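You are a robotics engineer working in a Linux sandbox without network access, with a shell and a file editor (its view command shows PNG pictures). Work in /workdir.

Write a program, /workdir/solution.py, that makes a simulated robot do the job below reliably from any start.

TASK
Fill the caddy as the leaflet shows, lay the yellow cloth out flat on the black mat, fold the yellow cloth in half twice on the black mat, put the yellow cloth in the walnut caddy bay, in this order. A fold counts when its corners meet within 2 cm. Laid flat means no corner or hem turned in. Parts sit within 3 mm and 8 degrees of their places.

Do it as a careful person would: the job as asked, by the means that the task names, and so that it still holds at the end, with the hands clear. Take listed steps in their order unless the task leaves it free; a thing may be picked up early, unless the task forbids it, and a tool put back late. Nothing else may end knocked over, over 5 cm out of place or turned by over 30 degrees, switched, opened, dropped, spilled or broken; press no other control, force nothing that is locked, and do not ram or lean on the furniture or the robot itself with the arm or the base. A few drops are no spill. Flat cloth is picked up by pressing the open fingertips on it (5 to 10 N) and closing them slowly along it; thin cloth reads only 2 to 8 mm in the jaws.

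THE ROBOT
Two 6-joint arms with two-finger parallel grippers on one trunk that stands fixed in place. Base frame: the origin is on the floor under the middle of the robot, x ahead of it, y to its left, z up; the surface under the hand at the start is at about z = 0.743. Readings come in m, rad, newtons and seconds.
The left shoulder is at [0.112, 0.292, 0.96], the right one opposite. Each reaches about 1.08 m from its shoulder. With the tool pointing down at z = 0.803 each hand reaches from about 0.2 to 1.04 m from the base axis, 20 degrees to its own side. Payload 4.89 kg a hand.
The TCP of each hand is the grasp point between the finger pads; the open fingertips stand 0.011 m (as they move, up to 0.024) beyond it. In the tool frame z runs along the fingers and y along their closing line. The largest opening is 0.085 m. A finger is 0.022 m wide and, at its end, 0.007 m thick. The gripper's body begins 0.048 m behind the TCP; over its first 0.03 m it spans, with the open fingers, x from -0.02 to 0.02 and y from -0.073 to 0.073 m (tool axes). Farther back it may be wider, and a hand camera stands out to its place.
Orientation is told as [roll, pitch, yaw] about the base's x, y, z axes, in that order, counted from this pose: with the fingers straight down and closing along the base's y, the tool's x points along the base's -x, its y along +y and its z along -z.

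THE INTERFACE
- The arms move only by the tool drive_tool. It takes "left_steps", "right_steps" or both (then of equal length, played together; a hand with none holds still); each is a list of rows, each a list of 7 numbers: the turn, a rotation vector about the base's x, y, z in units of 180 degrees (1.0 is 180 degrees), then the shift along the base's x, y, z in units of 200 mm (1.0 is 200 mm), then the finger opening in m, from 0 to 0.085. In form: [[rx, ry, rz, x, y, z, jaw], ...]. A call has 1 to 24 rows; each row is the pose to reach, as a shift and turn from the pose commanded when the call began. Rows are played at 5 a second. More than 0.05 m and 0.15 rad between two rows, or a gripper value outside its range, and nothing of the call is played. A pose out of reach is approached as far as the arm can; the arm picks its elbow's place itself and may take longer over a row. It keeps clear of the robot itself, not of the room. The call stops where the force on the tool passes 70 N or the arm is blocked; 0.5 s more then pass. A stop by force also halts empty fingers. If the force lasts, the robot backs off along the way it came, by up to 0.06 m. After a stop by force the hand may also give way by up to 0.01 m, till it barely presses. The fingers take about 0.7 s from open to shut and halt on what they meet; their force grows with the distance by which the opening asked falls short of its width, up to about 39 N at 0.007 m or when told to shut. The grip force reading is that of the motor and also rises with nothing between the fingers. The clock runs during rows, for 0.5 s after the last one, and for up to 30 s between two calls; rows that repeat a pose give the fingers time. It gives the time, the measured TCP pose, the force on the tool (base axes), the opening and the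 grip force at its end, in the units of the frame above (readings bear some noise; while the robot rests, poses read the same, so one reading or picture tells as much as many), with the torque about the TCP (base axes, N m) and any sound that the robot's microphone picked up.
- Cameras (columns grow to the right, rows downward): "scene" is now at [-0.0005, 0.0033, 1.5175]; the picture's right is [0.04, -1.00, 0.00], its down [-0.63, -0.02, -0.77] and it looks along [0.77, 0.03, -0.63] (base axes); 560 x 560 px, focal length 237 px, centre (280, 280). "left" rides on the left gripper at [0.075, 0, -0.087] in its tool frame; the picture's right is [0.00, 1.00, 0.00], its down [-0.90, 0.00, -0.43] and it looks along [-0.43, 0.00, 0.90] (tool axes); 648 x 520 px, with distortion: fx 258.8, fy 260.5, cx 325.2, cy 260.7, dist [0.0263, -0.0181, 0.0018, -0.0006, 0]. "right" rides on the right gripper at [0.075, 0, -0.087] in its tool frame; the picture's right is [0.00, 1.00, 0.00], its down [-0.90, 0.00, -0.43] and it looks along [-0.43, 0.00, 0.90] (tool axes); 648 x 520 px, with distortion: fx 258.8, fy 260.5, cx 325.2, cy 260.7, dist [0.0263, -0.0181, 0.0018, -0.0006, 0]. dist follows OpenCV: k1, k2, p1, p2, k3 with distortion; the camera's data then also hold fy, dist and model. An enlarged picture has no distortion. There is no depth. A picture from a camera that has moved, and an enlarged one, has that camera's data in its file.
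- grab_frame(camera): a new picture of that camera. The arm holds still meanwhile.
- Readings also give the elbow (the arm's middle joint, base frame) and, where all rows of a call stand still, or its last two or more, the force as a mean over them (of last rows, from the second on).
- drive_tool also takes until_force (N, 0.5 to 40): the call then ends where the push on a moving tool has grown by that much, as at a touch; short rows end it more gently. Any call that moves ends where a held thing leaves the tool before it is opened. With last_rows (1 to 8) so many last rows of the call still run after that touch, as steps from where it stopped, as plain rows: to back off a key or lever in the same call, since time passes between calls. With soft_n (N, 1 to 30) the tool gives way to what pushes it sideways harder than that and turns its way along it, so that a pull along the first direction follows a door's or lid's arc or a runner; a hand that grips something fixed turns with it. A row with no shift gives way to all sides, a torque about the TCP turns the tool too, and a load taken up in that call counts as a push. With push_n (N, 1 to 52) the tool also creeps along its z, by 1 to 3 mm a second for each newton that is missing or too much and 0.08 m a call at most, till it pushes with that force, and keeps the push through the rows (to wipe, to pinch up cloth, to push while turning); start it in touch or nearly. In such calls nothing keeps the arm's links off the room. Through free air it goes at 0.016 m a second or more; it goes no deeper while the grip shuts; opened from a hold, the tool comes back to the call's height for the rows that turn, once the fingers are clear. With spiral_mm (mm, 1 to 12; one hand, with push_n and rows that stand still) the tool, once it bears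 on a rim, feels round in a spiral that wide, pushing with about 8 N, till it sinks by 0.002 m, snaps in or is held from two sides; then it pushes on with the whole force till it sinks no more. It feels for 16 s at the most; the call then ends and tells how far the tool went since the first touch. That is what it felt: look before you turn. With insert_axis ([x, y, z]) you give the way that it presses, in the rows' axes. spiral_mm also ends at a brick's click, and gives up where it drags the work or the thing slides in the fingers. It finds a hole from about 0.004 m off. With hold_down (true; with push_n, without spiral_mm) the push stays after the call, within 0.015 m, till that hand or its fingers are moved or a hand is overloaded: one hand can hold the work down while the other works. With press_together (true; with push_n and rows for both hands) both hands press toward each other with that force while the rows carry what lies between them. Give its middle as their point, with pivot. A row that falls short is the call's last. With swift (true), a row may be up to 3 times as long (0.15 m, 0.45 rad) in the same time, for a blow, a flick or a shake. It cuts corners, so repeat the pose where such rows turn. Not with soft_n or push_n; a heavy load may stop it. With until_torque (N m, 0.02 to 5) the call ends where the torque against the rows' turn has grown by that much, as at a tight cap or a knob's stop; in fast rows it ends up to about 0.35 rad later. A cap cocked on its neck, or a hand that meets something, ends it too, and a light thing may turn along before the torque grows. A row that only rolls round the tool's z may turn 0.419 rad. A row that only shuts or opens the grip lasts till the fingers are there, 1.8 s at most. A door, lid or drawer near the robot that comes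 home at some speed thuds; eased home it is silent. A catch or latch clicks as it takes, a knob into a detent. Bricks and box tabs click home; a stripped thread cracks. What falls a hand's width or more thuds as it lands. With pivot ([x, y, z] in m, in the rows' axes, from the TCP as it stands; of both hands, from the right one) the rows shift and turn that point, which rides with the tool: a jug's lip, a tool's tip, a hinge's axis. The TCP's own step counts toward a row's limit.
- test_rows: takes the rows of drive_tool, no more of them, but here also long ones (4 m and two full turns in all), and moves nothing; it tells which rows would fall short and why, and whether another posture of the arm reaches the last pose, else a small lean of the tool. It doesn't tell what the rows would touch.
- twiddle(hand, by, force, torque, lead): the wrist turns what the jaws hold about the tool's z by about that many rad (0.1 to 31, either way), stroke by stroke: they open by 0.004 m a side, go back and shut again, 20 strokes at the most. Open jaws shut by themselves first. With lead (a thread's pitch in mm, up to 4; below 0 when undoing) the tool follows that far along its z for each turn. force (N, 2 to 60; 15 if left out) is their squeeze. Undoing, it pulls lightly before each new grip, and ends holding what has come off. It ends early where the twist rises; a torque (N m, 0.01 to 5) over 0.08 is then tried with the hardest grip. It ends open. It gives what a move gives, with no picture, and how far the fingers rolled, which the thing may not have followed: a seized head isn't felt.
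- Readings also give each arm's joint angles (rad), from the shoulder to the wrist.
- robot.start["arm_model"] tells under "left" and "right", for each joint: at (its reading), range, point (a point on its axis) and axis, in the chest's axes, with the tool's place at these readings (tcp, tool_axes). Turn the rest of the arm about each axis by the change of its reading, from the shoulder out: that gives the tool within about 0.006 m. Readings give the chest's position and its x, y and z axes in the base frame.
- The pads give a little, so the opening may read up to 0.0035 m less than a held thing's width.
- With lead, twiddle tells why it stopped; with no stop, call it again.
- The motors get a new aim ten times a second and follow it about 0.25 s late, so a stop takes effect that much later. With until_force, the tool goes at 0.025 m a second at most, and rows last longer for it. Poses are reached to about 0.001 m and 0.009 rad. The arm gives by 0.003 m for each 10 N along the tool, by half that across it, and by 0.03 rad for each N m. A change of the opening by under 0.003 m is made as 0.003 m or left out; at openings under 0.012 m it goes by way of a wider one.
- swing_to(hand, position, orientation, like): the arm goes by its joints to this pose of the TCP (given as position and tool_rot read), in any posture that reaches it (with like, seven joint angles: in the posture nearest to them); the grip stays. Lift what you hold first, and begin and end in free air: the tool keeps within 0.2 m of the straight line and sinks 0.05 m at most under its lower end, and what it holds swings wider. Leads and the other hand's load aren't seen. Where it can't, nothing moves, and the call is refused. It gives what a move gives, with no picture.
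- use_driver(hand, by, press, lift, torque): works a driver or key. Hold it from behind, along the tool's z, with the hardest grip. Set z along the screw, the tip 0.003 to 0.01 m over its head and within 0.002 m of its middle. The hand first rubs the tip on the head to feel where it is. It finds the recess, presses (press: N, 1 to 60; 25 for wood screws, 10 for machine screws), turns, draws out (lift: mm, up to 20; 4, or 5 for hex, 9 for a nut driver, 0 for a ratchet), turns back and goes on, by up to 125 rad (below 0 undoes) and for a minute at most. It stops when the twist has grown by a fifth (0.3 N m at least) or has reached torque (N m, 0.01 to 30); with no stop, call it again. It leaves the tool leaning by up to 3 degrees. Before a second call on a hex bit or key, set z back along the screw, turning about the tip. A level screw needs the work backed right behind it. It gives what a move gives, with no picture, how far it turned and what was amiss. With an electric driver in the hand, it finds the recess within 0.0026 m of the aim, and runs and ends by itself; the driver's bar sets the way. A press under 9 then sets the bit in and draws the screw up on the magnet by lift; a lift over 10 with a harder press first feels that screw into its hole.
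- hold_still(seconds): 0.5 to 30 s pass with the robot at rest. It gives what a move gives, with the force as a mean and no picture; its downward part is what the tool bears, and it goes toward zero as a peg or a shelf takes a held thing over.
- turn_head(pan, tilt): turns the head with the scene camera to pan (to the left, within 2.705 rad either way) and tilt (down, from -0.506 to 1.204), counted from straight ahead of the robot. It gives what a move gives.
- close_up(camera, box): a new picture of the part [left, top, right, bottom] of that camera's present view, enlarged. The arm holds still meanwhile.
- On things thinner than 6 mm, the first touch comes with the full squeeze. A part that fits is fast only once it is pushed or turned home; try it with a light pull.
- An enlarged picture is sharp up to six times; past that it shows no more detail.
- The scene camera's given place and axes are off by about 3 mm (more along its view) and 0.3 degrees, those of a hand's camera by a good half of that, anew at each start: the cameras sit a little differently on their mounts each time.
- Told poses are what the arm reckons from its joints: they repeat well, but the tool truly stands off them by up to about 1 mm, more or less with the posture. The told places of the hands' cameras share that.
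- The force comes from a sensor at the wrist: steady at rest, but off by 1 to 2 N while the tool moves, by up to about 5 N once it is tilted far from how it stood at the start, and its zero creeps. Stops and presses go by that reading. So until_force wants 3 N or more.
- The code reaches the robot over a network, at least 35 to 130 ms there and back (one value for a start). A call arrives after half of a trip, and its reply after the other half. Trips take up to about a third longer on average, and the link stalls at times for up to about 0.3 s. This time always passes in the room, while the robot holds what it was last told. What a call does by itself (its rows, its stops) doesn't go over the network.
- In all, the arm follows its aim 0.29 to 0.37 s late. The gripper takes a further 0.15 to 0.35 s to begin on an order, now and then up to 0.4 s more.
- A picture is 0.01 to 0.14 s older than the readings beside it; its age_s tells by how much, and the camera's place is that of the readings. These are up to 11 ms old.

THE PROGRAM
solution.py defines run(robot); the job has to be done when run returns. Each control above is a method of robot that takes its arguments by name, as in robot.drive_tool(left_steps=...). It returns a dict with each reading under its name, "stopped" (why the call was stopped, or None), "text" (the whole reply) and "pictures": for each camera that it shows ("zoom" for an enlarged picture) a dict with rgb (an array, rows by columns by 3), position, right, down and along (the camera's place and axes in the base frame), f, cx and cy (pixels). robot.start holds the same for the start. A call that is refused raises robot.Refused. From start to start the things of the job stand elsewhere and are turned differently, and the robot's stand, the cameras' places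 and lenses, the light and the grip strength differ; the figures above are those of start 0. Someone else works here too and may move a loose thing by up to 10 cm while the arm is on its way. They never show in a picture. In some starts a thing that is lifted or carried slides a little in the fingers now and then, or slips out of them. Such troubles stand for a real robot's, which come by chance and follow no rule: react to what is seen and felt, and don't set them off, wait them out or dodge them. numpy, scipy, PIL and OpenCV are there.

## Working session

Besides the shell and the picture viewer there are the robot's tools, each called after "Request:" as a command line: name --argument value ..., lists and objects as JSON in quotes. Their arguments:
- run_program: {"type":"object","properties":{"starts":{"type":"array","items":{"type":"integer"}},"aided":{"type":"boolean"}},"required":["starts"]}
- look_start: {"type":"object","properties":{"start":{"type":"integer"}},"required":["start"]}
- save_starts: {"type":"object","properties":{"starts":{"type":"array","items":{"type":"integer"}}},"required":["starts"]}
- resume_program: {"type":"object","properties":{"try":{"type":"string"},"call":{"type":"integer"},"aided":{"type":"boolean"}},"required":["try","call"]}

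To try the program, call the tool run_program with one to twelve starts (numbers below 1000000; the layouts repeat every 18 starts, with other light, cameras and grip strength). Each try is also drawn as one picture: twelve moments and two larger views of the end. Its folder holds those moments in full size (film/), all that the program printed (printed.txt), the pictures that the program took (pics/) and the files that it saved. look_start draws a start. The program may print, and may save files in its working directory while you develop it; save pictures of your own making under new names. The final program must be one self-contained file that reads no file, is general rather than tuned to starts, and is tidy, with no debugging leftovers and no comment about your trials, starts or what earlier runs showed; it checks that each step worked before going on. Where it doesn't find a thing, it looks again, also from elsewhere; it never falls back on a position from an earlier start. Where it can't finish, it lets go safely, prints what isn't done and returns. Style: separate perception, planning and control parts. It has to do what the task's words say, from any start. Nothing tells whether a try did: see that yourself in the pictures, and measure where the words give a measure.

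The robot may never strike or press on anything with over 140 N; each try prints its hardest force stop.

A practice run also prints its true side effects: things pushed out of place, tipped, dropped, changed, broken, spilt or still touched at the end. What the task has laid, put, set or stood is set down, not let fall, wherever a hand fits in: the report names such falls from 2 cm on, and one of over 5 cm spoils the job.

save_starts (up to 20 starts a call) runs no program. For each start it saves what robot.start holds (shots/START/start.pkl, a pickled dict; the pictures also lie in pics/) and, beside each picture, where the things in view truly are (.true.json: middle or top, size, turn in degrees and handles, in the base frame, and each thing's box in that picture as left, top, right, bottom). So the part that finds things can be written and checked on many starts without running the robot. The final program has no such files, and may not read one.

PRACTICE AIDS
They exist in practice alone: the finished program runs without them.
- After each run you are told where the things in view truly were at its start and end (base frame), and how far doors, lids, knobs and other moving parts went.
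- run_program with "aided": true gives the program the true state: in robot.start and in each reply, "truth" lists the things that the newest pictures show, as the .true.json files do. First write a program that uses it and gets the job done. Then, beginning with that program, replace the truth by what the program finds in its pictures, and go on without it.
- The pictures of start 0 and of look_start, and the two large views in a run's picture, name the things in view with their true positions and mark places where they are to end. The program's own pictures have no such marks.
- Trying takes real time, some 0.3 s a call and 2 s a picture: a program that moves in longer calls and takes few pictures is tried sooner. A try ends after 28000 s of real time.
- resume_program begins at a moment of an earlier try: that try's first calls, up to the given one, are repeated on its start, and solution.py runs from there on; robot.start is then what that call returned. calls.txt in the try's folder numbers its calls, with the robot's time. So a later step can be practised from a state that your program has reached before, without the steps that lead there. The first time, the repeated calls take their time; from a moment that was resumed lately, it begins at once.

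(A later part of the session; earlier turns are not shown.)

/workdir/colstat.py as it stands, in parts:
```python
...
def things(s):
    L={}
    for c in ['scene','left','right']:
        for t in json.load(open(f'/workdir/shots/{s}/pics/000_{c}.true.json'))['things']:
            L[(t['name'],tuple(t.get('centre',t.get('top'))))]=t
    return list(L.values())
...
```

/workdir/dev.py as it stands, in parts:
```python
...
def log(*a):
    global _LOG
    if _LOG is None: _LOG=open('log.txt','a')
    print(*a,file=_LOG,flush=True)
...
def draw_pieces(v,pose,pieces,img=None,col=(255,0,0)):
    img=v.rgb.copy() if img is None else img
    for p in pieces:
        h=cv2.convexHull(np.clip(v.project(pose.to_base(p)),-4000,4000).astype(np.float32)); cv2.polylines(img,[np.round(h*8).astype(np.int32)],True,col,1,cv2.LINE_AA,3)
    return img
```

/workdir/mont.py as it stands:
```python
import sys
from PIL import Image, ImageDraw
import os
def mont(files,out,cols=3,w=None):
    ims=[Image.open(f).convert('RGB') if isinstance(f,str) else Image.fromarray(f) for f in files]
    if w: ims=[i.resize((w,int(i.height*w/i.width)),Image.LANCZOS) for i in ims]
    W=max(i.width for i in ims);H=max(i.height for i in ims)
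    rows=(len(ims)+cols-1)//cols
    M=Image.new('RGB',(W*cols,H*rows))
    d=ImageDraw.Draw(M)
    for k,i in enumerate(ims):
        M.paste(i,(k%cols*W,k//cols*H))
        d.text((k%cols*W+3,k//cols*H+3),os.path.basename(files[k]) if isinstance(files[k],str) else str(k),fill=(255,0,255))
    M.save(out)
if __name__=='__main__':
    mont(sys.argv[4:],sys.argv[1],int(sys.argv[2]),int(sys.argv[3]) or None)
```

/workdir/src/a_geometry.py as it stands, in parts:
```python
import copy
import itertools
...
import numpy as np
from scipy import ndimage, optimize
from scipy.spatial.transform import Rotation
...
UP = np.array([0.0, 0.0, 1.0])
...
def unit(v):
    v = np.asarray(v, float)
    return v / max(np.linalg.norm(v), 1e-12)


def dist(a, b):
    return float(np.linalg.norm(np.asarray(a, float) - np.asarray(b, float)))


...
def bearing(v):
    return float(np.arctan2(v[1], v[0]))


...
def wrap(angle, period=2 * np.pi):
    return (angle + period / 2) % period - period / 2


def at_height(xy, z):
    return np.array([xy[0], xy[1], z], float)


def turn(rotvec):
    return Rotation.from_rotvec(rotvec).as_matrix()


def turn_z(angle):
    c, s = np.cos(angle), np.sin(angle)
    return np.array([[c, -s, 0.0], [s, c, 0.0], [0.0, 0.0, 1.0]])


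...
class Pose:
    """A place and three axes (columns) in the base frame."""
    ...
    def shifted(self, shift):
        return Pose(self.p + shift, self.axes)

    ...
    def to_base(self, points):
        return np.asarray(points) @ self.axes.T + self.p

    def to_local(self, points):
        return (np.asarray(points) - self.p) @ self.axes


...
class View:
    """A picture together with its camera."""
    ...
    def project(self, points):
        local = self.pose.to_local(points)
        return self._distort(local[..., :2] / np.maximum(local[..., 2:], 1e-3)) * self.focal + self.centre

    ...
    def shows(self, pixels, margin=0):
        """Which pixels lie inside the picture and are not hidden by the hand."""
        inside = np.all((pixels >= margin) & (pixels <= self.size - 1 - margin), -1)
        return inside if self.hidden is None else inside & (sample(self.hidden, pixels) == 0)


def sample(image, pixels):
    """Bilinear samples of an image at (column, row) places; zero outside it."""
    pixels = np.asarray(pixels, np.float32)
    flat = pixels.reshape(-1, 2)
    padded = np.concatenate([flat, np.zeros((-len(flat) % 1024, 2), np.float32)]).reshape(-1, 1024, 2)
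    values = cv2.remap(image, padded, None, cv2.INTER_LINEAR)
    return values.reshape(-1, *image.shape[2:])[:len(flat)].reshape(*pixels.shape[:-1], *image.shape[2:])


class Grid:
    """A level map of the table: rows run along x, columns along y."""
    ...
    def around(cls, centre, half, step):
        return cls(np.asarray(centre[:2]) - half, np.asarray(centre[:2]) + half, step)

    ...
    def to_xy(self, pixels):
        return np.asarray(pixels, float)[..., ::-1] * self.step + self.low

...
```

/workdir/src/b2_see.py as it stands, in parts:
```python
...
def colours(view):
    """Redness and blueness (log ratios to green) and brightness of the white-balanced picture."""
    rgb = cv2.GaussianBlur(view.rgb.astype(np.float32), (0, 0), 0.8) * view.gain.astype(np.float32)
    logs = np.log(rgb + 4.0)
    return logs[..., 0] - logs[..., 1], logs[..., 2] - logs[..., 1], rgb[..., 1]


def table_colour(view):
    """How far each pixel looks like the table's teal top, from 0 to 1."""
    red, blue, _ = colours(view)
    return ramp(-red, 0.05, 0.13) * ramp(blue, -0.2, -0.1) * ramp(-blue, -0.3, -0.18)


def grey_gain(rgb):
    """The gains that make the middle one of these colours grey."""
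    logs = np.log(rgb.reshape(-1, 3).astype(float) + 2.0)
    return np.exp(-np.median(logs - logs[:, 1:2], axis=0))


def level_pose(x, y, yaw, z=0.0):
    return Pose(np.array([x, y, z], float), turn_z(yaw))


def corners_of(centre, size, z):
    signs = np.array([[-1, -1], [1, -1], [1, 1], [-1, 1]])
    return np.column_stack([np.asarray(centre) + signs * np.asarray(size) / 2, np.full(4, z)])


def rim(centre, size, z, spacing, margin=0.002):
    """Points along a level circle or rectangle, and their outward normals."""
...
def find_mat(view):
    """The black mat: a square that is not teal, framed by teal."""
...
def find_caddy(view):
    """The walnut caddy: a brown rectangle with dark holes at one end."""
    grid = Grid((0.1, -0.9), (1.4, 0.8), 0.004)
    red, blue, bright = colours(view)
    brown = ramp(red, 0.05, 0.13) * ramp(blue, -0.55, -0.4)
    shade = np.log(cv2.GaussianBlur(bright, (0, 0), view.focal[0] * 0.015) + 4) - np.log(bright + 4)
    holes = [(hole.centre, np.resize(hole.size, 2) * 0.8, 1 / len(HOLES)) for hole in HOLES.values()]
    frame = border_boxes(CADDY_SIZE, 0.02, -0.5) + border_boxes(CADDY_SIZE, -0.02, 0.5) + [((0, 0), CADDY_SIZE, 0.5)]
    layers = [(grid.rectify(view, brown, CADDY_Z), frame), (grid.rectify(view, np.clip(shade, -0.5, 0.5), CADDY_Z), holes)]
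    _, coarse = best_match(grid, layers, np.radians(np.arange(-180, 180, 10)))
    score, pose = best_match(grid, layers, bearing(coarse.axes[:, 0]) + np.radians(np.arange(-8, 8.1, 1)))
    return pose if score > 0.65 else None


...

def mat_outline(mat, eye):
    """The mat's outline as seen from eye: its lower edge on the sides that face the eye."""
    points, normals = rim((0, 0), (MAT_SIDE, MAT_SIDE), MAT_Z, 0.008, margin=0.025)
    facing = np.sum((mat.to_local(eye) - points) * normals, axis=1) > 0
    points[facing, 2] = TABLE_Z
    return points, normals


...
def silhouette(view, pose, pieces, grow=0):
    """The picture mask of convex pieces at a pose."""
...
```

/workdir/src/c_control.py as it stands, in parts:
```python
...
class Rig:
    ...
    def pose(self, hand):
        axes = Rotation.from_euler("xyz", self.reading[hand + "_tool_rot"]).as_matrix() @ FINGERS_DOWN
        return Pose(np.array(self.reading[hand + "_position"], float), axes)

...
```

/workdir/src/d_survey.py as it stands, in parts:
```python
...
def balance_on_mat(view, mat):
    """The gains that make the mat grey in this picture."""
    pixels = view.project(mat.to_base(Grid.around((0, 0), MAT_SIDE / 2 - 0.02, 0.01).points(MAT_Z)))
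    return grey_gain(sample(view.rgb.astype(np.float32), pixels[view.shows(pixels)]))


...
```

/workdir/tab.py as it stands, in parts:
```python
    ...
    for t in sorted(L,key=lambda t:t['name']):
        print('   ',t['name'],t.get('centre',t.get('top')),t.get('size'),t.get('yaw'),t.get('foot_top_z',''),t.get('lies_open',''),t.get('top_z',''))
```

View /workdir/pics/m.png

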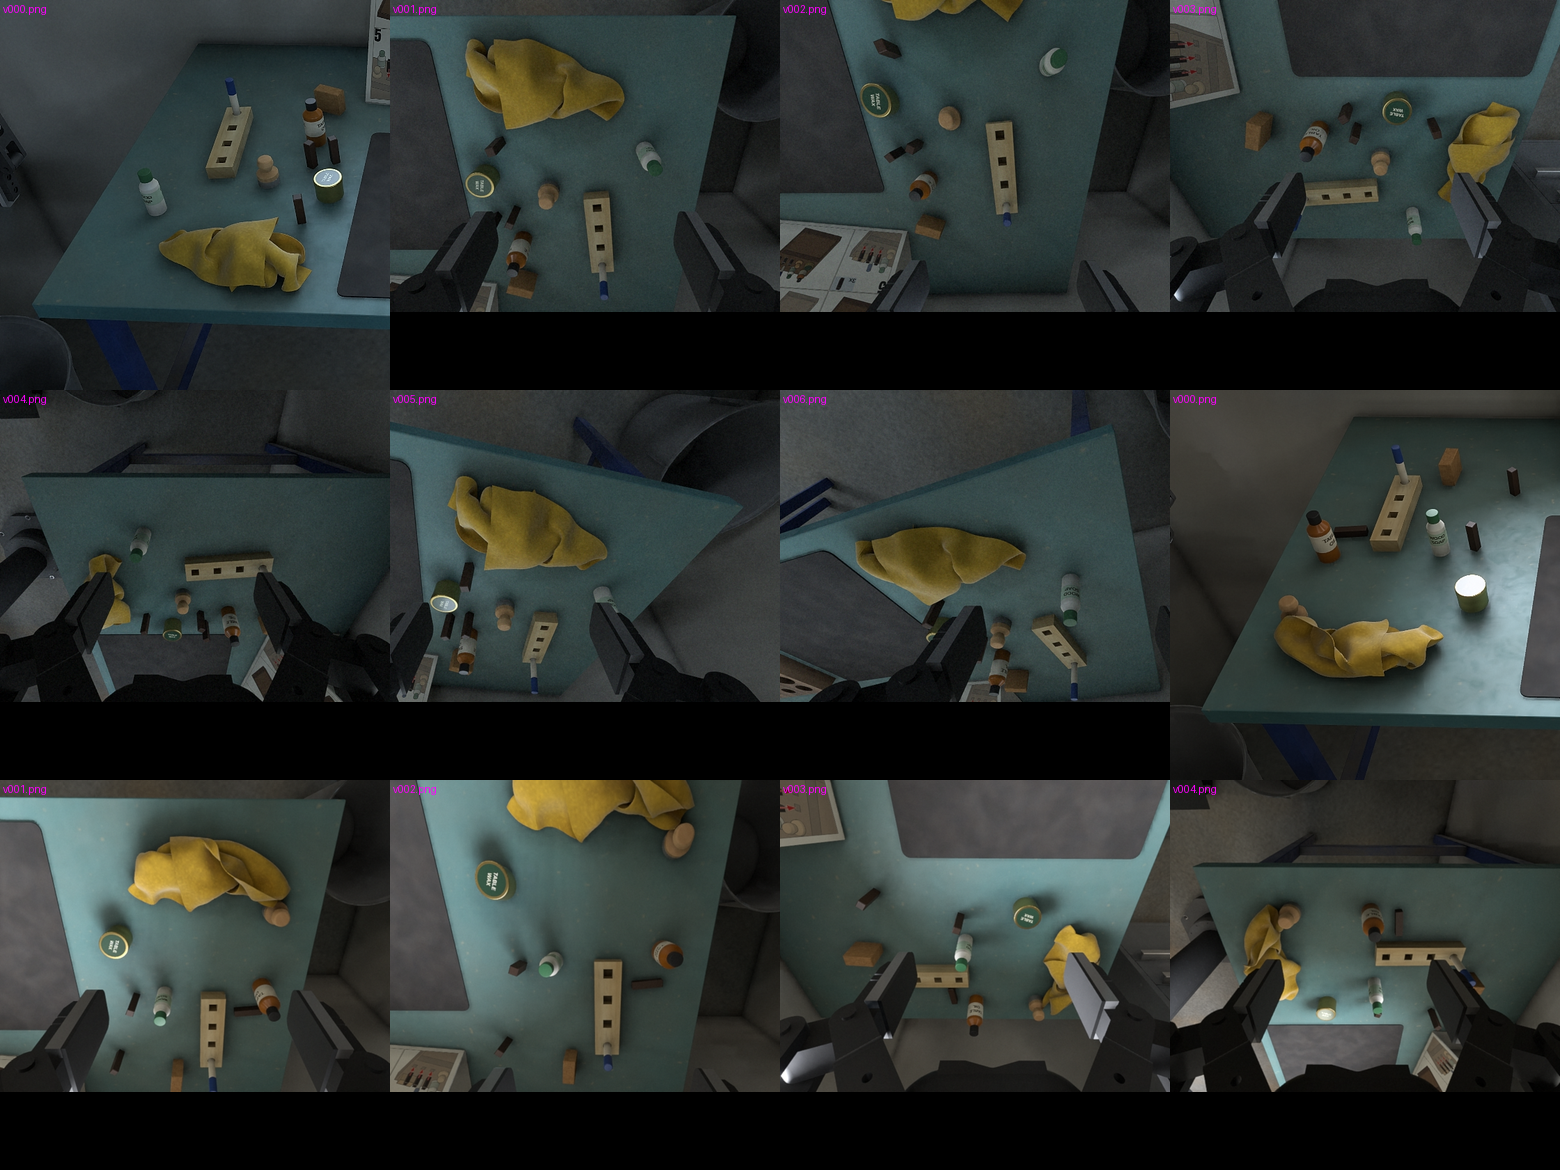

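View /workdir/pics/m2.png

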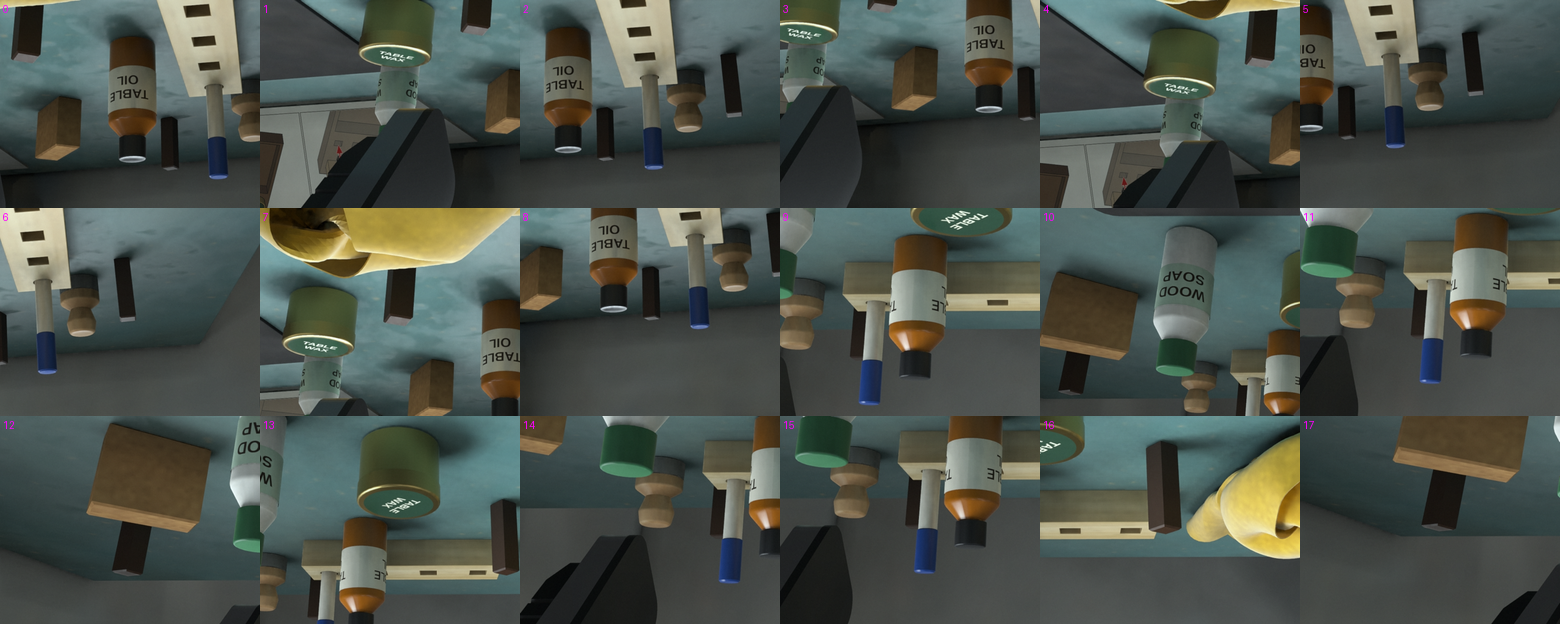

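```bash
cd /workdir && cat > t_p.py <<'E'
from dev import *
from mont import mont
Z=pickle.load(open('runs/011_start0/parts.pkl','rb'))
ims=[]
for k in (10,11,12,14,15,0,5):
    t,v=Z[k]; c=np.array(t['centre']); z0=t['foot_top_z'][0]
    d=unit(at_height(c-v.pose.p,0)); s=np.cross(d,UP)
    u,w=np.meshgrid(np.arange(-26,26,1/6)/1000,np.arange(96,-6,-1/6)/1000)
    P=at_height(c,z0)+u[...,None]*s+w[...,None]*UP
    o=np.clip(sample(v.rgb,v.project(P))*1.5,0,255).astype(np.uint8)
    for h in range(0,100,10):
        y=(96-h)*6; cv2.line(o,(0,y),(312,y),(255,0,0) if h%50==0 else (200,200,0),1); cv2.putText(o,str(h),(0,y),0,0.4,(255,255,0))
    for x in range(-20,21,10): cv2.line(o,((26+x)*6,0),((26+x)*6,612),(0,200,200),1)
    ims.append(o); print(t['name'],np.degrees(np.arcsin(unit(v.pose.p-c)[2])))
mont(ims[:5],'pics/m2.png',5,None)
E
python t_p.py
```

```text
table oil bottle 15.604109642625254
wood soap bottle 24.435074253699547
touch up pen 12.463567476362828
wax tin 27.314658328476565
wax applicator 14.34069447308365
table oil bottle 19.845615491145455
wax applicator 18.311213489614865
```

View /workdir/pics/m2.png

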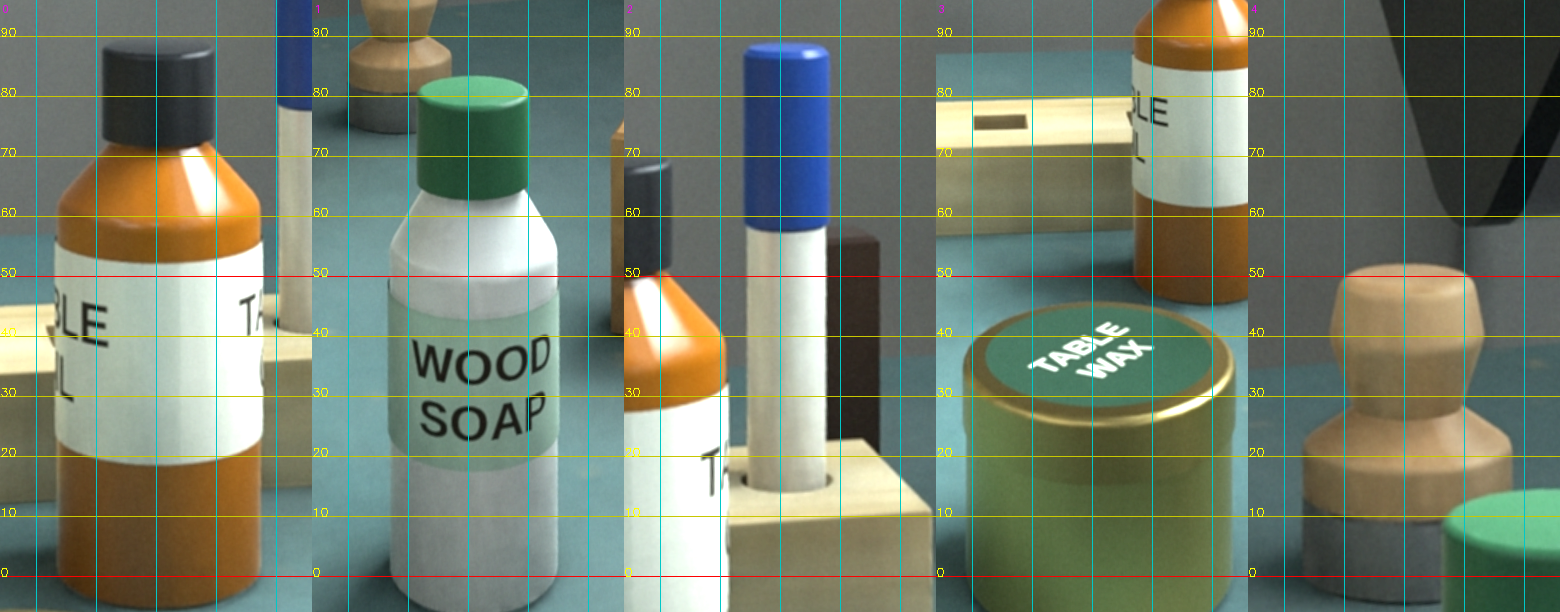

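```bash
cd /workdir && cat > src/b1_kit.py <<'E'


# =============================================================================
# What the things of the job look like, and where the leaflet puts the parts
# =============================================================================

TABLE_Z = 0.740
MAT_Z = 0.743
MAT_SIDE = 0.37
CADDY_Z = 0.774
CADDY_SIZE = (0.324, 0.220)
HOLE_DEPTH = 0.015
BAY_Z = 0.746
BAY_CENTRE = (-0.056, 0.0)
BAY_SIZE = (0.196, 0.204)
LEAFLET_SIZE = (0.193, 0.42, 0.265)
PEN_SOCKET = (0.066, 0.0, 0.008)
CLOTH_SIDE = 0.30


@dataclass(frozen=True)
class Kind:
    """A kind of thing that stands on the origin of its frame.

    profile: from the foot up, (height, size of the section there, paint of the band below), in mm; a round section
    has one size and a square one two. hold: the height at which it is gripped, and bite: how far the fingertips
    reach beyond that point.
    """
    name: str
    profile: tuple
    top: str
    hold: float = 0.0
    bite: float = 0.0

    @property
    def height(self):
        return self.profile[-1][0] / 1000

    @property
    def is_round(self):
        return len(self.profile[0][1]) == 1

    def size_at(self, height):
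        heights, sizes = [row[0] for row in self.profile], np.array([row[1] for row in self.profile])
        return np.array([np.interp(height * 1000, heights, column) for column in sizes.T]) / 1000


OIL = Kind("oil bottle", ((0, (34,), "amber"), (23.5, (34,), "amber"), (56, (34,), "white"), (62, (34,), "amber"),
                          (73, (18.5,), "amber"), (88, (18.5,), "black")), "black", 0.045, 0.015)
SOAP = Kind("soap bottle", ((0, (28,), "white"), (23, (28,), "white"), (48, (28,), "mint"), (54, (28,), "white"),
                            (66, (18,), "white"), (80, (18.4,), "green")), "green", 0.038, 0.015)
PEN = Kind("pen", ((0, (13,), "white"), (58, (13,), "white"), (58.1, (14,), "blue"), (88, (14,), "blue")), "blue", 0.070, 0.014)
CORK = Kind("cork block", ((0, (22, 50), "cork"), (46, (22, 50), "cork")), "cork", 0.033, 0.013)
TIN = Kind("wax tin", ((0, (44.5,), "olive"), (26, (44.5,), "olive"), (26.1, (45.6,), "olive"), (36, (45.6,), "olive")),
           "lid", 0.029, 0.010)
APPLICATOR = Kind("applicator", ((0, (35,), "felt"), (14, (35,), "felt"), (21, (35,), "beech"), (28, (20,), "beech"),
                                 (41, (25.4,), "beech"), (50, (21,), "beech")), "beech", 0.040, 0.012)
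STICK = Kind("filler stick", ((0, (13, 13), "umber"), (52, (13, 13), "umber")), "umber", 0.038, 0.014)
HOLDER = Kind("pen holder", ((0, (170, 44), "pine"), (24, (170, 44), "pine")), "pine")


@dataclass(frozen=True)
class Hole:
    """A hole in the caddy's own frame (x toward its back), and the kind of part that belongs in it."""
    kind: Kind
    centre: tuple
    size: tuple


HOLES = (  # in the order of the leaflet's steps
    Hole(OIL, (0.1281, 0.0764), (0.035,)),
    Hole(SOAP, (0.1300, 0.0202), (0.029,)),
    Hole(CORK, (0.1340, -0.0763), (0.023, 0.051)),
    Hole(PEN, (0.1340, -0.0280), (0.014,)),
    Hole(APPLICATOR, (0.0779, 0.0202), (0.036,)),
    Hole(TIN, (0.0779, 0.0775), (0.0455,)),
    Hole(STICK, (0.0739, -0.0241), (0.014, 0.014)),
    Hole(STICK, (0.0739, -0.0571), (0.014, 0.014)),
    Hole(STICK, (0.0739, -0.0901), (0.014, 0.014)),
)
E
sed -i 's/HOLES.values()/HOLES/g' src/b2_see.py src/d_survey.py
sed -i 's/^import copy$/import copy\nimport functools/; s/^from scipy import ndimage, optimize$/from scipy import ndimage, optimize, spatial/' src/a_geometry.py
cat > src/b3_parts.py <<'E'


# =============================================================================
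# Perception: the parts
# =============================================================================

@dataclass(frozen=True)
class Skin:
    """Patches of a kind's surface."""
    points: np.ndarray
    normals: np.ndarray
    areas: np.ndarray
    paints: np.ndarray


@functools.lru_cache(maxsize=None)
def skin_of(kind, spacing):
    patches = []
    for (z0, _, _), (z1, _, paint) in zip(kind.profile, kind.profile[1:]):
        z0, z1 = z0 / 1000, z1 / 1000
        count = int(np.ceil((z1 - z0) / spacing))
        flare = (kind.size_at(z1)[0] - kind.size_at(z0)[0]) / 2 / (z1 - z0)
        for z in z0 + (np.arange(count) + 0.5) / count * (z1 - z0):
            size = kind.size_at(z)
            points, normals = rim((0, 0), size, z, spacing, margin=spacing / 2)
            girth = np.pi * size[0] if kind.is_round else 2 * size.sum()
            patches.append((points, (normals - flare * UP) / np.hypot(1, flare),
                            girth * (z1 - z0) / count * np.hypot(1, flare), paint))
    for z, normal, paint in ((0.0, -UP, kind.profile[0][2]), (kind.height, UP, kind.top)):
        size = np.resize(kind.size_at(z), 2)
        xs, ys = ((np.arange(n) + 0.5) / n - 0.5 for n in np.ceil(size / spacing).astype(int))
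        points = np.array([[x * size[0], y * size[1], z] for x in xs for y in ys if not kind.is_round or np.hypot(x, y) < 0.5])
        patches.append((points, np.tile(normal, (len(points), 1)), size.prod() * (np.pi / 4 if kind.is_round else 1), paint))
    return Skin(np.concatenate([p[0] for p in patches]), np.concatenate([p[1] for p in patches]),
                np.concatenate([np.full(len(p[0]), p[2] / len(p[0])) for p in patches]),
                np.concatenate([np.full(len(p[0]), p[3]) for p in patches]))


@functools.lru_cache(maxsize=None)
def pieces_of(kind):
    """A kind as convex pieces, one for each band."""
    rings = [rim((0, 0), np.array(size) / 1000, z / 1000, 0.006, margin=0)[0] for z, size, _ in kind.profile]
    return [np.concatenate(pair) for pair in zip(rings, rings[1:])]
E
cat > t_col.py <<'E'
from dev import *
KINDS={'table oil bottle':OIL,'wood soap bottle':SOAP,'touch up pen':PEN,'cork block':CORK,'wax tin':TIN,'wax applicator':APPLICATOR,'filler stick':STICK,'pen holder':HOLDER}
def true_pose(t):
    k=KINDS[t['name']]; yaw=np.radians(t['yaw'])+(np.pi/2 if k in (CORK,HOLDER) else 0)
    return k,Pose(np.array(t['centre'])-UP*k.height/2,turn_z(yaw))
if __name__=='__main__':
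  import colstat
  import matplotlib; matplotlib.use('Agg'); import matplotlib.pyplot as plt
  D={}
  for s in (0,1,6,9):
    V,b,_,_=pickle.load(open(f'runs/011_start{s}/views.pkl','rb'))
    T=[true_pose(t) for t in colstat.things(s) if t['name'] in KINDS and not t.get('tilt')]
    cl=[t for t in colstat.things(s) if t['name']=='yellow cloth'][0]
    for v in V[:5]:
        r,bl,g=colours(v); tb=table_colour(v)>0.9; ref=np.median(g[tb&((v.hidden==0) if v.hidden is not None else True)])
        F=np.dstack([r,bl,np.log((g+4)/(ref+4))]).astype(np.float32)
        def add(n,P):
            u=v.project(P); ok=v.shows(u,2); D.setdefault(n,[]).append(sample(F,u[ok])) if ok.any() else 0
        for k,P in T:
            S=skin_of(k,0.003); p=P.to_base(S.points); e=v.pose.p-p; e/=np.linalg.norm(e,axis=1,keepdims=True)
            c=np.sum(e*(S.normals@P.axes.T),1)
            for n in set(S.paints): add(n+'/'+k.name[:3],p[(S.paints==n)&(np.random.rand(len(c))<c)&(c>0.25)&(p[:,2]>(0.765 if k is PEN else 0))])
        add('mat',b.mat.to_base(Grid.around((0,0),0.17,0.02).points(MAT_Z)).reshape(-1,3))
        P=b.mat.to_base(Grid((-0.2,0.2),(0.3,0.55),0.02).points(TABLE_Z)).reshape(-1,3)
        add('table',P)
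        add('cloth',Grid.around(cl['centre'],0.025,0.004).points(0.77).reshape(-1,3))
  for n,x in sorted(D.items()):
    x=np.concatenate(x); q=np.percentile(x,[16,50,84],axis=0); print(n,len(x),q[1].round(2),((q[2]-q[0])/2).round(2))
E
python t_col.py
```

```text
Traceback (most recent call last):
  File "/workdir/t_col.py", line 8, in <module>
    import matplotlib; matplotlib.use('Agg'); import matplotlib.pyplot as plt
    ^^^^^^^^^^^^^^^^^
ModuleNotFoundError: No module named 'matplotlib'
```

```bash
cd /workdir && sed -i '/matplotlib/d' t_col.py && python t_col.py
```

```text
Traceback (most recent call last):
  File "/workdir/t_col.py", line 21, in <module>
    for n in set(S.paints): add(n+'/'+k.name[:3],p[(S.paints==n)&(np.random.rand(len(c))<c)&(c>0.25)&(p[:,2]>(0.765 if k is PEN else 0))])
                            ~~~^^^^^^^^^^^^^^^^^^^^^^^^^^^^^^^^^^^^^^^^^^^^^^^^^^^^^^^^^^^^^^^^^^^^^^^^^^^^^^^^^^^^^^^^^^^^^^^^^^^^^^^^^^^
  File "/workdir/t_col.py", line 17, in add
    u=v.project(P); ok=v.shows(u,2); D.setdefault(n,[]).append(sample(F,u[ok])) if ok.any() else 0
                       ~~~~~~~^^^^^
  File "/workdir/src/a_geometry.py", line 165, in shows
    return inside if self.hidden is None else inside & (sample(self.hidden, pixels) == 0)
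                                                        ~~~~~~^^^^^^^^^^^^^^^^^^^^^
  File "/workdir/src/a_geometry.py", line 173, in sample
    values = cv2.remap(image, padded, None, cv2.INTER_LINEAR)
cv2.error: OpenCV(4.12.0) /io/opencv/modules/imgproc/src/imgwarp.cpp:1703: error: (-215:Assertion failed) !_map1.empty() in function 'remap'
```

```bash
cd /workdir && sed -i 's/np.zeros((-len(flat) % 1024, 2), np.float32)/np.zeros((1024 - len(flat) % 1024, 2), np.float32)/' src/a_geometry.py && python t_col.py
```

```text
amber/oil 1998 [ 0.39 -0.62 -0.51] [0.15 0.32 0.37]
beech/app 2310 [ 0.19 -0.32  0.02] [0.05 0.07 0.34]
black/oil 832 [-0.02 -0.02 -0.73] [0.06 0.09 0.57]
blue/pen 636 [-0.32  0.45 -0.58] [0.16 0.19 0.38]
cloth 2061 [ 0.18 -0.95  0.35] [0.02 0.11 0.24]
cork/cor 3987 [ 0.25 -0.43 -0.28] [0.04 0.08 0.38]
felt/app 490 [-0.07 -0.06 -0.52] [0.11 0.08 0.39]
green/soa 764 [-0.49 -0.29 -0.01] [0.15 0.09 0.39]
lid/wax 3041 [-0.07 -0.19  0.25] [0.18 0.14 0.46]
mat 876 [-0.   -0.   -0.33] [0.01 0.01 0.22]
mint/soa 793 [-0.15 -0.12  0.04] [0.03 0.05 0.25]
olive/wax 1776 [-0.12 -0.45 -0.33] [0.06 0.14 0.27]
pine/pen 11877 [ 0.08 -0.25  0.36] [0.03 0.06 0.38]
table 7873 [-0.21 -0.04  0.05] [0.18 0.14 0.28]
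umber/fil 3142 [ 0.07 -0.12 -0.87] [0.14 0.09 0.53]
white/oil 1226 [ 0.01 -0.13  0.16] [0.03 0.05 0.26]
white/pen 594 [ 0.03 -0.13  0.14] [0.04 0.06 0.23]
white/soa 1612 [-0.05 -0.05  0.23] [0.04 0.04 0.32]
```

```bash
cd /workdir && python - <<'E'
s=open('src/b1_kit.py').read()
s=s.replace('''

@dataclass(frozen=True)
class Kind:''','''
PAINTS = {  # redness, blueness and log brightness against the table's, and how much each varies
    "amber": ((0.42, -0.70, -0.50), (0.13, 0.25, 0.45)),
    "beech": ((0.19, -0.32, 0.00), (0.05, 0.07, 0.40)),
    "black": ((-0.02, -0.02, -0.90), (0.06, 0.08, 0.45)),
    "blue": ((-0.33, 0.48, -0.55), (0.14, 0.17, 0.45)),
    "cork": ((0.25, -0.43, -0.28), (0.05, 0.08, 0.40)),
    "felt": ((-0.06, -0.06, -0.55), (0.08, 0.07, 0.40)),
    "green": ((-0.50, -0.29, -0.05), (0.14, 0.09, 0.45)),
    "lid": ((-0.12, -0.20, 0.20), (0.18, 0.14, 0.50)),
    "mint": ((-0.14, -0.12, 0.05), (0.04, 0.05, 0.35)),
    "olive": ((-0.10, -0.45, -0.30), (0.08, 0.14, 0.35)),
    "pine": ((0.08, -0.25, 0.36), (0.04, 0.06, 0.40)),
    "umber": ((0.09, -0.12, -0.95), (0.10, 0.09, 0.50)),
    "white": ((-0.02, -0.08, 0.20), (0.05, 0.06, 0.35)),
    "cloth": ((0.19, -0.92, 0.20), (0.05, 0.16, 0.50)),
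    "walnut": ((0.24, -0.22, -0.20), (0.06, 0.07, 0.55)),
}


@dataclass(frozen=True)
class Kind:''',1)
open('src/b1_kit.py','w').write(s)
E
cat >> src/b3_parts.py <<'E'


@dataclass
class Thing:
    """A thing of some kind at a pose, and how well the pictures bear that out."""
    kind: Kind
    pose: Pose
    gain: float = 0.0
    quality: float = 0.0

    @property
    def middle(self):
        return self.pose.to_base(UP * self.kind.height / 2)

    @property
    def upright(self):
        return self.pose.axes[2, 2] > 0.95

    def points(self):
        return self.pose.to_base(skin_of(self.kind, 0.004).points)


def density(features, mean, spread):
    """How likely these colours are under a paint, against an even spread over all colours."""
    squares = np.sum(((features - np.float32(mean)) / np.float32(spread)) ** 2, axis=-1)
    return (1 + squares / 8) ** -5.5 * np.float32(0.1 / np.prod(spread))


class Evidence:
    """For each paint, how much better than the bare scenery it explains each pixel of a view (log odds)."""

    def __init__(self, view, bench):
        self.view = view
        red, blue, bright = colours(view)
        features = np.dstack([red, blue, np.log(bright + 4)])
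        mat = silhouette(view, bench.mat, [corners_of((0, 0), (MAT_SIDE, MAT_SIDE), MAT_Z)])
        caddy = silhouette(view, bench.caddy, [caddy_block()], grow=3)
        known = 1 - silhouette(view, bench.leaflet, [leaflet_wedge(0.012)])
        known &= silhouette(view, bench.mat, [bench.table])
        if view.hidden is not None:
            known &= 1 - view.hidden
        bare_mat = (known > caddy) & (mat > 0)
        bare_table = (known > caddy) & (mat == 0) & (table_colour(view) > 0.9)
        mat_colour = np.median(features[bare_mat], axis=0) if bare_mat.sum() > 2000 else None
        table = np.median(features[bare_table], axis=0) if bare_table.sum() > 2000 else None
        if table is None:
            table = (0.0, 0.0, np.median(features[..., 2])) if mat_colour is None else mat_colour
            table = np.add(table, (-0.27, -0.01, 0.4))
        if mat_colour is None:
            mat_colour = (0.0, 0.0, table[2] - 0.4)
        reach = np.ones((7, 7), np.uint8)
        scenery = (1 - cv2.erode(mat, reach)) * density(features, table, (0.055, 0.035, 0.4))
        scenery += cv2.dilate(mat, reach) * density(features, mat_colour, (0.022, 0.022, 0.3))
        features[..., 2] -= table[2]
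        self.cloth = density(features, *PAINTS["cloth"])
        scenery += 0.3 * self.cloth + caddy * density(features, *PAINTS["walnut"])
        self.strange = known / (1 + scenery)
        self.known = known.astype(np.float32)
        self.odds = {name: np.log((density(features, *paint) + 0.3) / (scenery + 1.0)) * self.known
                     for name, paint in PAINTS.items()}

    def explain(self, thing):
        """Takes the pixels of a thing that has been found out of the evidence."""
        rest = 1 - silhouette(self.view, thing.pose, pieces_of(thing.kind), grow=1)
        for image in (self.known, self.strange, *self.odds.values()):
            image *= rest


def caddy_block():
    return np.vstack([corners_of((0, 0), CADDY_SIZE, z) for z in (TABLE_Z, CADDY_Z)])


def leaflet_wedge(margin=0.0):
    depth, width, height = np.array(LEAFLET_SIZE) + (2 * margin, 2 * margin, margin)
    return np.vstack([corners_of((0, 0), (depth, width), TABLE_Z),
                      corners_of((0, 0), (0.02 + 2 * margin, width), TABLE_Z + height)])


def weigh(kind, places, axes, evidences, spacing):
    """For a kind at these places and axes: the log odds summed over what is seen of it, and that area (mm^2)."""
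    skin = skin_of(kind, spacing)
    axes = np.broadcast_to(axes, (len(places), 3, 3))
    gain, area = np.zeros(len(places)), np.zeros(len(places))
    for evidence in evidences:
        eyes = np.einsum("ni,nij->nj", evidence.view.pose.p - places, axes)
        toward = eyes @ skin.normals.T - np.sum(skin.points * skin.normals, axis=1)
        weights = np.maximum(toward, 0) * (skin.areas * 1e6) / np.linalg.norm(eyes, axis=1, keepdims=True)
        for paint in set(skin.paints):
            chosen = (skin.paints == paint) & weights.any(0)
            pixels = evidence.view.project(places[:, None] + skin.points[chosen] @ axes.transpose(0, 2, 1))
            gain += np.sum(weights[:, chosen] * sample(evidence.odds[paint], pixels), axis=1)
            area += np.sum(weights[:, chosen] * sample(evidence.known, pixels), axis=1)
    return gain / len(evidences), area / len(evidences)


def refine(thing, evidences, moves, first=0.004, last=0.0003):
    """Slides and turns a thing till it fits the evidence best. moves: rows of a shift and a turn about its middle."""
    pose, step = thing.pose, first
    centre = UP * thing.kind.height / 2
    offsets = np.array(list(itertools.product((0, -1, 1), repeat=len(moves)))) @ np.array(moves, float)
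    for _ in range(40):
        turns = Rotation.from_rotvec(offsets[:, 3:] * step).as_matrix() @ pose.axes
        places = pose.to_base(centre) + offsets[:, :3] * step - turns @ centre
        spacing = float(np.clip(np.sqrt(thing.kind.size_at(0).max() * thing.kind.height) / 25, 0.001, 0.004))
        gain, area = weigh(thing.kind, places, turns, evidences, spacing * (2 if step > 0.0015 else 1))
        best = int(np.argmax(gain))
        pose = Pose(places[best], turns[best])
        if best == 0:
            step /= 2
            if step < last:
                break
    return Thing(thing.kind, pose, gain[best], gain[best] / max(area[best], 20.0))


def level_moves(thing):
    """The ways in which a resting thing can lie differently."""
    moves = [(1, 0, 0, 0, 0, 0), (0, 1, 0, 0, 0, 0)]
    if thing.upright and thing.kind.is_round:
        return moves
    extent = thing.kind.size_at(0).max() if thing.upright else thing.kind.height
    return moves + [(0, 0, 0, 0, 0, 2 / extent)]


def restings(kind):
    """The poses in which a kind can rest with the middle of its footprint on the origin, turned every way."""
    size = np.resize(kind.size_at(0), 2)
    period = 0.1 if kind.is_round else np.pi / 2 if size[0] == size[1] else np.pi
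    ways = [(Pose(np.zeros(3), np.eye(3)), period, min(0.5, 0.014 / size.max()))]
    if kind is not HOLDER:
        for width, roll in {size[1]: np.pi / 2, size[0]: 0.0}.items():
            lying = Pose(np.array([-kind.height / 2, 0.0, width / 2]), turn([0, np.pi / 2, 0]) @ turn_z(roll))
            ways.append((lying, 2 * np.pi if kind.is_round else np.pi, 0.3))
    return [level_pose(0, 0, yaw) @ way for way, period, step in ways
            for yaw in np.linspace(0, period, int(np.ceil(period / step)), endpoint=False)]


def ground_z(bench, xy):
    """The height of the table, the mat, the caddy or its bay under these places."""
    points = np.concatenate([xy, np.zeros_like(xy[..., :1])], -1)

    def within(pose, centre, size):
        return np.all(np.abs(pose.to_local(points)[..., :2] - centre) < np.array(size) / 2, -1)

    return np.select([within(bench.mat, 0, (MAT_SIDE, MAT_SIDE)), within(bench.caddy, BAY_CENTRE, BAY_SIZE),
                      within(bench.caddy, 0, CADDY_SIZE)], [MAT_Z, BAY_Z, CADDY_Z], TABLE_Z)


def occupied_places(evidences, bench, grid):
    """The places of a grid where all views agree that something other than scenery stands."""
    places = grid.points(0.0).reshape(-1, 3)
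    places[:, 2] = ground_z(bench, places[:, :2])
    strange, seen = 0.0, 0.0
    for evidence, height in itertools.product(evidences, (0.005, 0.011)):
        pixels = evidence.view.project(places + height * UP)
        strange = strange + sample(cv2.dilate(evidence.strange, np.ones((3, 3), np.uint8)), pixels).clip(0, 0.2) / 0.2
        seen = seen + sample(evidence.known, pixels)
    return places[(strange > 0.65 * seen) & (seen > min(3, len(evidences)))]


def guesses(kind, places, evidences, keep):
    """The best few poses of a kind among these places, standing or lying."""
    spacing = float(np.sqrt(kind.size_at(0).max() * kind.height) / 4)
    ways = restings(kind)
    gains = np.array([weigh(kind, places + way.p, way.axes, evidences, round(spacing, 3))[0] for way in ways])
    standing = np.array([way.axes[2, 2] > 0.9 for way in ways])
    found = []
    for group in (standing, ~standing):
        scores = np.where(group[:, None], gains, 0.0)
        for _ in range(keep):
            way, place = np.unravel_index(np.argmax(scores), scores.shape)
            if scores[way, place] > 0:
                found.append(Thing(kind, ways[way].shifted(places[place]), scores[way, place]))
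                scores[:, np.linalg.norm(places - places[place], axis=1) < 0.02] = 0.0
    return found


def pen_in_holder(holder):
    """Where a pen would stand in the holder's outer sockets."""
    return [Thing(PEN, holder.pose @ Pose(np.array(PEN_SOCKET) * (side, 1, 1), np.eye(3))) for side in (-1, 1)]


def find_things(evidences, bench, grid, kinds):
    """Finds things of these kinds (a kind may be listed more than once) on a grid, the plainest first."""
    places = occupied_places(evidences, bench, grid)
    if not len(places):
        return []
    wanted, found = list(kinds), []
    open_guesses = [guess for kind in set(kinds) for guess in guesses(kind, places, evidences, kinds.count(kind) + 2)]
    while open_guesses:
        guess = max(open_guesses, key=lambda g: g.gain)
        open_guesses = [g for g in open_guesses if g is not guess]
        if guess.quality == 0:
            guess = refine(guess, evidences, level_moves(guess), last=0.0015)
            open_guesses += [guess] if guess.quality > 0.5 else []
            continue
        thing = refine(guess, evidences, level_moves(guess), first=0.001)
        found.append(thing)
        wanted.remove(thing.kind)
        for evidence in evidences:
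            evidence.explain(thing)
        open_guesses = [g if dist(g.middle, thing.middle) > 0.12 else replace(g, quality=0.0) for g in open_guesses]
        if thing.kind is HOLDER:
            open_guesses += [replace(pen, gain=np.inf) for pen in pen_in_holder(thing)]
        open_guesses = [g for g in open_guesses if g.kind in wanted]
    return found
E
python - <<'E'
s=open('/workdir/src/b2_see.py').read()
s=s.replace('''def mat_outline(''','''def find_table(view, mat):
    """The corners of the table top in the mat's frame."""
    grid = Grid.around((0, 0), 0.9, 0.005)
    teal = sample(table_colour(view), view.project(mat.to_base(grid.points(TABLE_Z))))
    count, labels = cv2.connectedComponents(cv2.morphologyEx((teal > 0.5).astype(np.uint8), cv2.MORPH_OPEN, np.ones((3, 3))))
    sizes = np.bincount(labels.ravel())
    xy = grid.to_xy(np.argwhere((labels > 0) & (sizes[labels] > 0.15 * sizes[1:].max()))[:, ::-1])
    low, high = np.percentile(xy, (0.5, 99.5), axis=0)
    return corners_of((low + high) / 2, high - low, TABLE_Z)


def mat_outline(''')
open('/workdir/src/b2_see.py','w').write(s)
E
cat > t_find2.py <<'E'
from dev import *
import colstat
from t_col import KINDS,true_pose
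from mont import mont
ims=[]
for s in (0,1,6,9):
    V,b,_,_=pickle.load(open(f'runs/011_start{s}/views.pkl','rb'))
    d=pickle.load(open(f'shots/{s}/start.pkl','rb')); v0=View(d['pictures']['scene'],'scene'); v0.gain=V[0].gain
    b.table=find_table(v0,b.mat); print(b.table[[0,2],:2].ravel())
    t=time.time(); E=[Evidence(v,b) for v in V[:5]]; t1=time.time()
    ims.append((np.dstack([E[2].strange]*3)*255).astype(np.uint8))
    grid=Grid(b.mat.p[:2]+(-0.22,0.15),b.mat.p[:2]+(0.42,0.6),0.004)
    print(len(occupied_places(E,b,grid)))
    F=find_things(E,b,grid,[h.kind for h in HOLES]+[HOLDER]); print(s,t1-t,time.time()-t1)
    T=[t for t in colstat.things(s) if t['name'] in KINDS]
    o=V[2].rgb.copy()
    for f in F:
        c=[t for t in T if KINDS[t['name']] is f.kind]; t=min(c,key=lambda t:dist(t['centre'],f.middle)) if c else None
        print('  ',f.kind.name,f.upright,round(f.gain),round(f.quality,2),((f.middle-t['centre'])*1000).round(1) if t else None, round(np.degrees(wrap(bearing(f.pose.axes[:,0])-bearing(true_pose(t)[1].axes[:,0]),np.pi/2))) if t and not f.kind.is_round else '')
        draw_pieces(V[2],f.pose,pieces_of(f.kind),o)
    ims.append(o)
mont(ims,'pics/m.png',4,390)
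E
python t_find2.py
```

```text
[-0.39  -0.895  0.885  0.6  ]
3009
0 2.156691074371338 38.938502073287964
   pen holder True 21278 2.99 [ 1.1 -1.1  0. ] 0
   cork block True 4252 2.66 [ 3.1 -1.1  0. ] 2
   oil bottle True 2137 1.34 [ 1.1 -0.1  0. ] 
   soap bottle True 2092 2.21 [ 1.6 -0.6  0. ] 
   wax tin True 2109 1.24 [ 2.1 -0.6  0. ] 
   applicator True 1872 1.85 [ 1.6 -1.1  0. ] 
   filler stick True 553 1.0 [ 1.1 -0.6  0. ] 18
   filler stick True 528 1.17 [ 1.6 -1.1  0. ] 1
   filler stick True 474 0.77 [ 1.1 -1.1  0. ] 4
   pen True 308 1.48 [ 1.6 -1.5  0. ] 
[-0.24  -0.605  0.5    0.615]
2892
1 1.782412052154541 32.237003803253174
   pen holder True 21867 3.17 [-0.1 -0.5  0. ] 0
   applicator True 3927 2.93 [ 1.4 -0.5  0. ] 
   cork block True 3622 2.23 [0.4 1.  0. ] 0
   oil bottle True 2650 1.45 [ 1.4 -0.   0. ] 
   soap bottle True 2520 1.73 [ 0.9 -0.5  0. ] 
   wax tin True 2288 1.24 [ 1.4 -0.5  0. ] 
   pen True 700 1.89 [ 1.2 -0.2  0. ] 
   filler stick True 537 1.34 [ 0.9 -0.5  0. ] -5
   filler stick True 519 0.92 [ 0.4 -0.   0. ] -10
   filler stick True 362 1.07 [ 0.9 -0.5  0. ] -7
[-0.23 -0.61  0.89  0.59]
4788
6 1.4204905033111572 50.242486238479614
   pen holder True 14218 2.42 None 
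   cork block False 4158 2.7 [-2.9  0.5  2. ] -1
   soap bottle True 2967 2.17 [-0.9  0.5  0. ] 
   applicator True 2543 1.93 [-1.9 -0.5  0. ] 
   oil bottle True 2094 1.26 [-1.4  0.5  0. ] 
   wax tin True 1458 0.73 [-0.9 -0.5  0. ] 
   filler stick False 1100 1.39 [-0.9  0.5  0.5] 1
   filler stick True 574 1.07 [-0.4  1.   0. ] 3
   pen True 465 1.58 [-0.9  0.9  0. ] 
   filler stick True 470 1.01 [-0.9  0.5  0. ] 4
[-0.225 -0.775  0.89   0.595]
3081
9 1.448434829711914 27.185961961746216
   pen holder True 19301 3.03 [0.1 1.4 0. ] 0
   cork block True 5140 2.9 [1.1 1.4 0. ] -2
   applicator True 3944 2.91 [0.1 0.9 0. ] 
   soap bottle True 3607 2.81 [0.1 1.9 0. ] 
   oil bottle True 3024 1.55 [0.1 0.9 0. ] 
   wax tin True 2242 1.12 [0.1 1.4 0. ] 
   filler stick True 817 1.4 [0.1 0.9 0. ] 2
   filler stick True 575 1.41 [ 13.1 -35.1   0. ] -38
   filler stick True 550 0.96 [-0.9  0.9  0. ] 2
   pen True 445 1.56 [0.3 0.6 0. ] 
```

```bash
cd /workdir && python - <<'E'
s=open('/workdir/src/b2_see.py').read()
a=s.index('def find_table('); b=s.index('def mat_outline(')
s=s[:a]+'''def find_table(view, mat):
    """The corners of the table top in the mat's frame: as far as the colour next to the mat goes on."""
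    grid = Grid.around((0, 0), 0.9, 0.005)
    points = grid.points(TABLE_Z)
    red, blue, _ = colours(view)
    chroma = sample(np.dstack([red, blue]), view.project(mat.to_base(points)))
    beside = np.abs(np.abs(points[..., :2]).max(-1) - MAT_SIDE / 2 - 0.012) < 0.005
    same = np.linalg.norm(chroma - np.median(chroma[beside], axis=0), axis=-1) < 0.09
    labels, _ = ndimage.label(ndimage.binary_opening(same, iterations=2) | beside)
    xy = points[labels == labels[beside][0], :2]
    low, high = np.percentile(xy, (0.3, 99.7), axis=0)
    return corners_of((low + high) / 2, high - low, TABLE_Z)


'''+s[b:]
open('/workdir/src/b2_see.py','w').write(s)
s=open('/workdir/src/b3_parts.py').read()
s=s.replace('''    spacing = float(np.sqrt(kind.size_at(0).max() * kind.height) / 4)
    ways = restings(kind)
    gains = np.array([weigh(kind, places + way.p, way.axes, evidences, round(spacing, 3))[0] for way in ways])
''','''    spacing = round(float(np.sqrt(kind.size_at(0).max() * kind.height) / 3.5), 3)
    ways = restings(kind)
    paints = set(skin_of(kind, spacing).paints)
    odds = sum(np.max([sample(e.odds[paint], e.view.project(places + height * UP)) for paint in paints], axis=0)
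               for e in evidences for height in (0.004, 0.012, 0.02))
    places = places[np.argsort(-odds)]
    _, firsts = np.unique(np.round(places[:, :2] / (kind.size_at(0).min() / 4)), axis=0, return_index=True)
    places = places[np.sort(firsts)[:300]]
    gains = np.array([weigh(kind, places + way.p, way.axes, evidences, spacing)[0] for way in ways])
''')
s=s.replace('''        guess = max(open_guesses, key=lambda g: g.gain)''','''        guess = max(open_guesses, key=lambda g: g.gain * (1.15 if g.upright else 1.0))''')
open('/workdir/src/b3_parts.py','w').write(s)
E
python t_find2.py | grep -v "^   [osawpf]" ; cat > t_tab.py <<'E'
from dev import *
for s in range(18):
    d=pickle.load(open(f'shots/{s}/start.pkl','rb')); v=View(d['pictures']['scene'],'scene'); v.gain=grey_gain(v.rgb)
    m=find_mat(v); v.gain=balance_on_mat(v,m); print(find_table(v,m)[[0,2],:2].ravel(),end=' ')
E
python t_tab.py
```

```text
[-0.215 -0.6    0.47   0.6  ]
2845
0 2.157803535461426 4.998769998550415
   cork block True 4235 2.65 [ 3.1 -1.1  0. ] 2
[-0.21  -0.605  0.505  0.51 ]
2462
1 2.276822566986084 3.5590176582336426
   cork block True 3618 2.23 [0.4 1.  0. ] 0
[-0.21  -0.61   0.375  0.42 ]
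2978
6 0.9258472919464111 3.1654698848724365
   cork block True 3795 2.57 [-1.9  0.5  0. ] 0
[-0.2   -0.615  0.495  0.595]
2843
9 1.156736135482788 2.495497465133667
   cork block True 5140 2.9 [1.1 1.4 0. ] -2
[-0.215 -0.6    0.47   0.6  ] [-0.215 -0.61   0.49   0.605] [-0.21 -0.6   0.48  0.6 ] [-0.215 -0.61   0.485  0.605] [-0.215 -0.61   0.4    0.605] [-0.215 -0.61   0.495  0.605] [-0.215 -0.605  0.375  0.425] [-0.215 -0.605  0.475  0.59 ] [-0.215 -0.605  0.485  0.605] [-0.215 -0.615  0.485  0.6  ] [-0.21   -0.6     0.4682  0.595 ] [-0.215 -0.6    0.46   0.595] [-0.215 -0.605  0.47   0.6  ] [-0.215 -0.6    0.475  0.6  ] [-0.215 -0.615  0.42   0.61 ] [-0.215 -0.6    0.48   0.6  ] [-0.215 -0.605  0.48   0.6  ] [-0.21  -0.605  0.485  0.595] 
```

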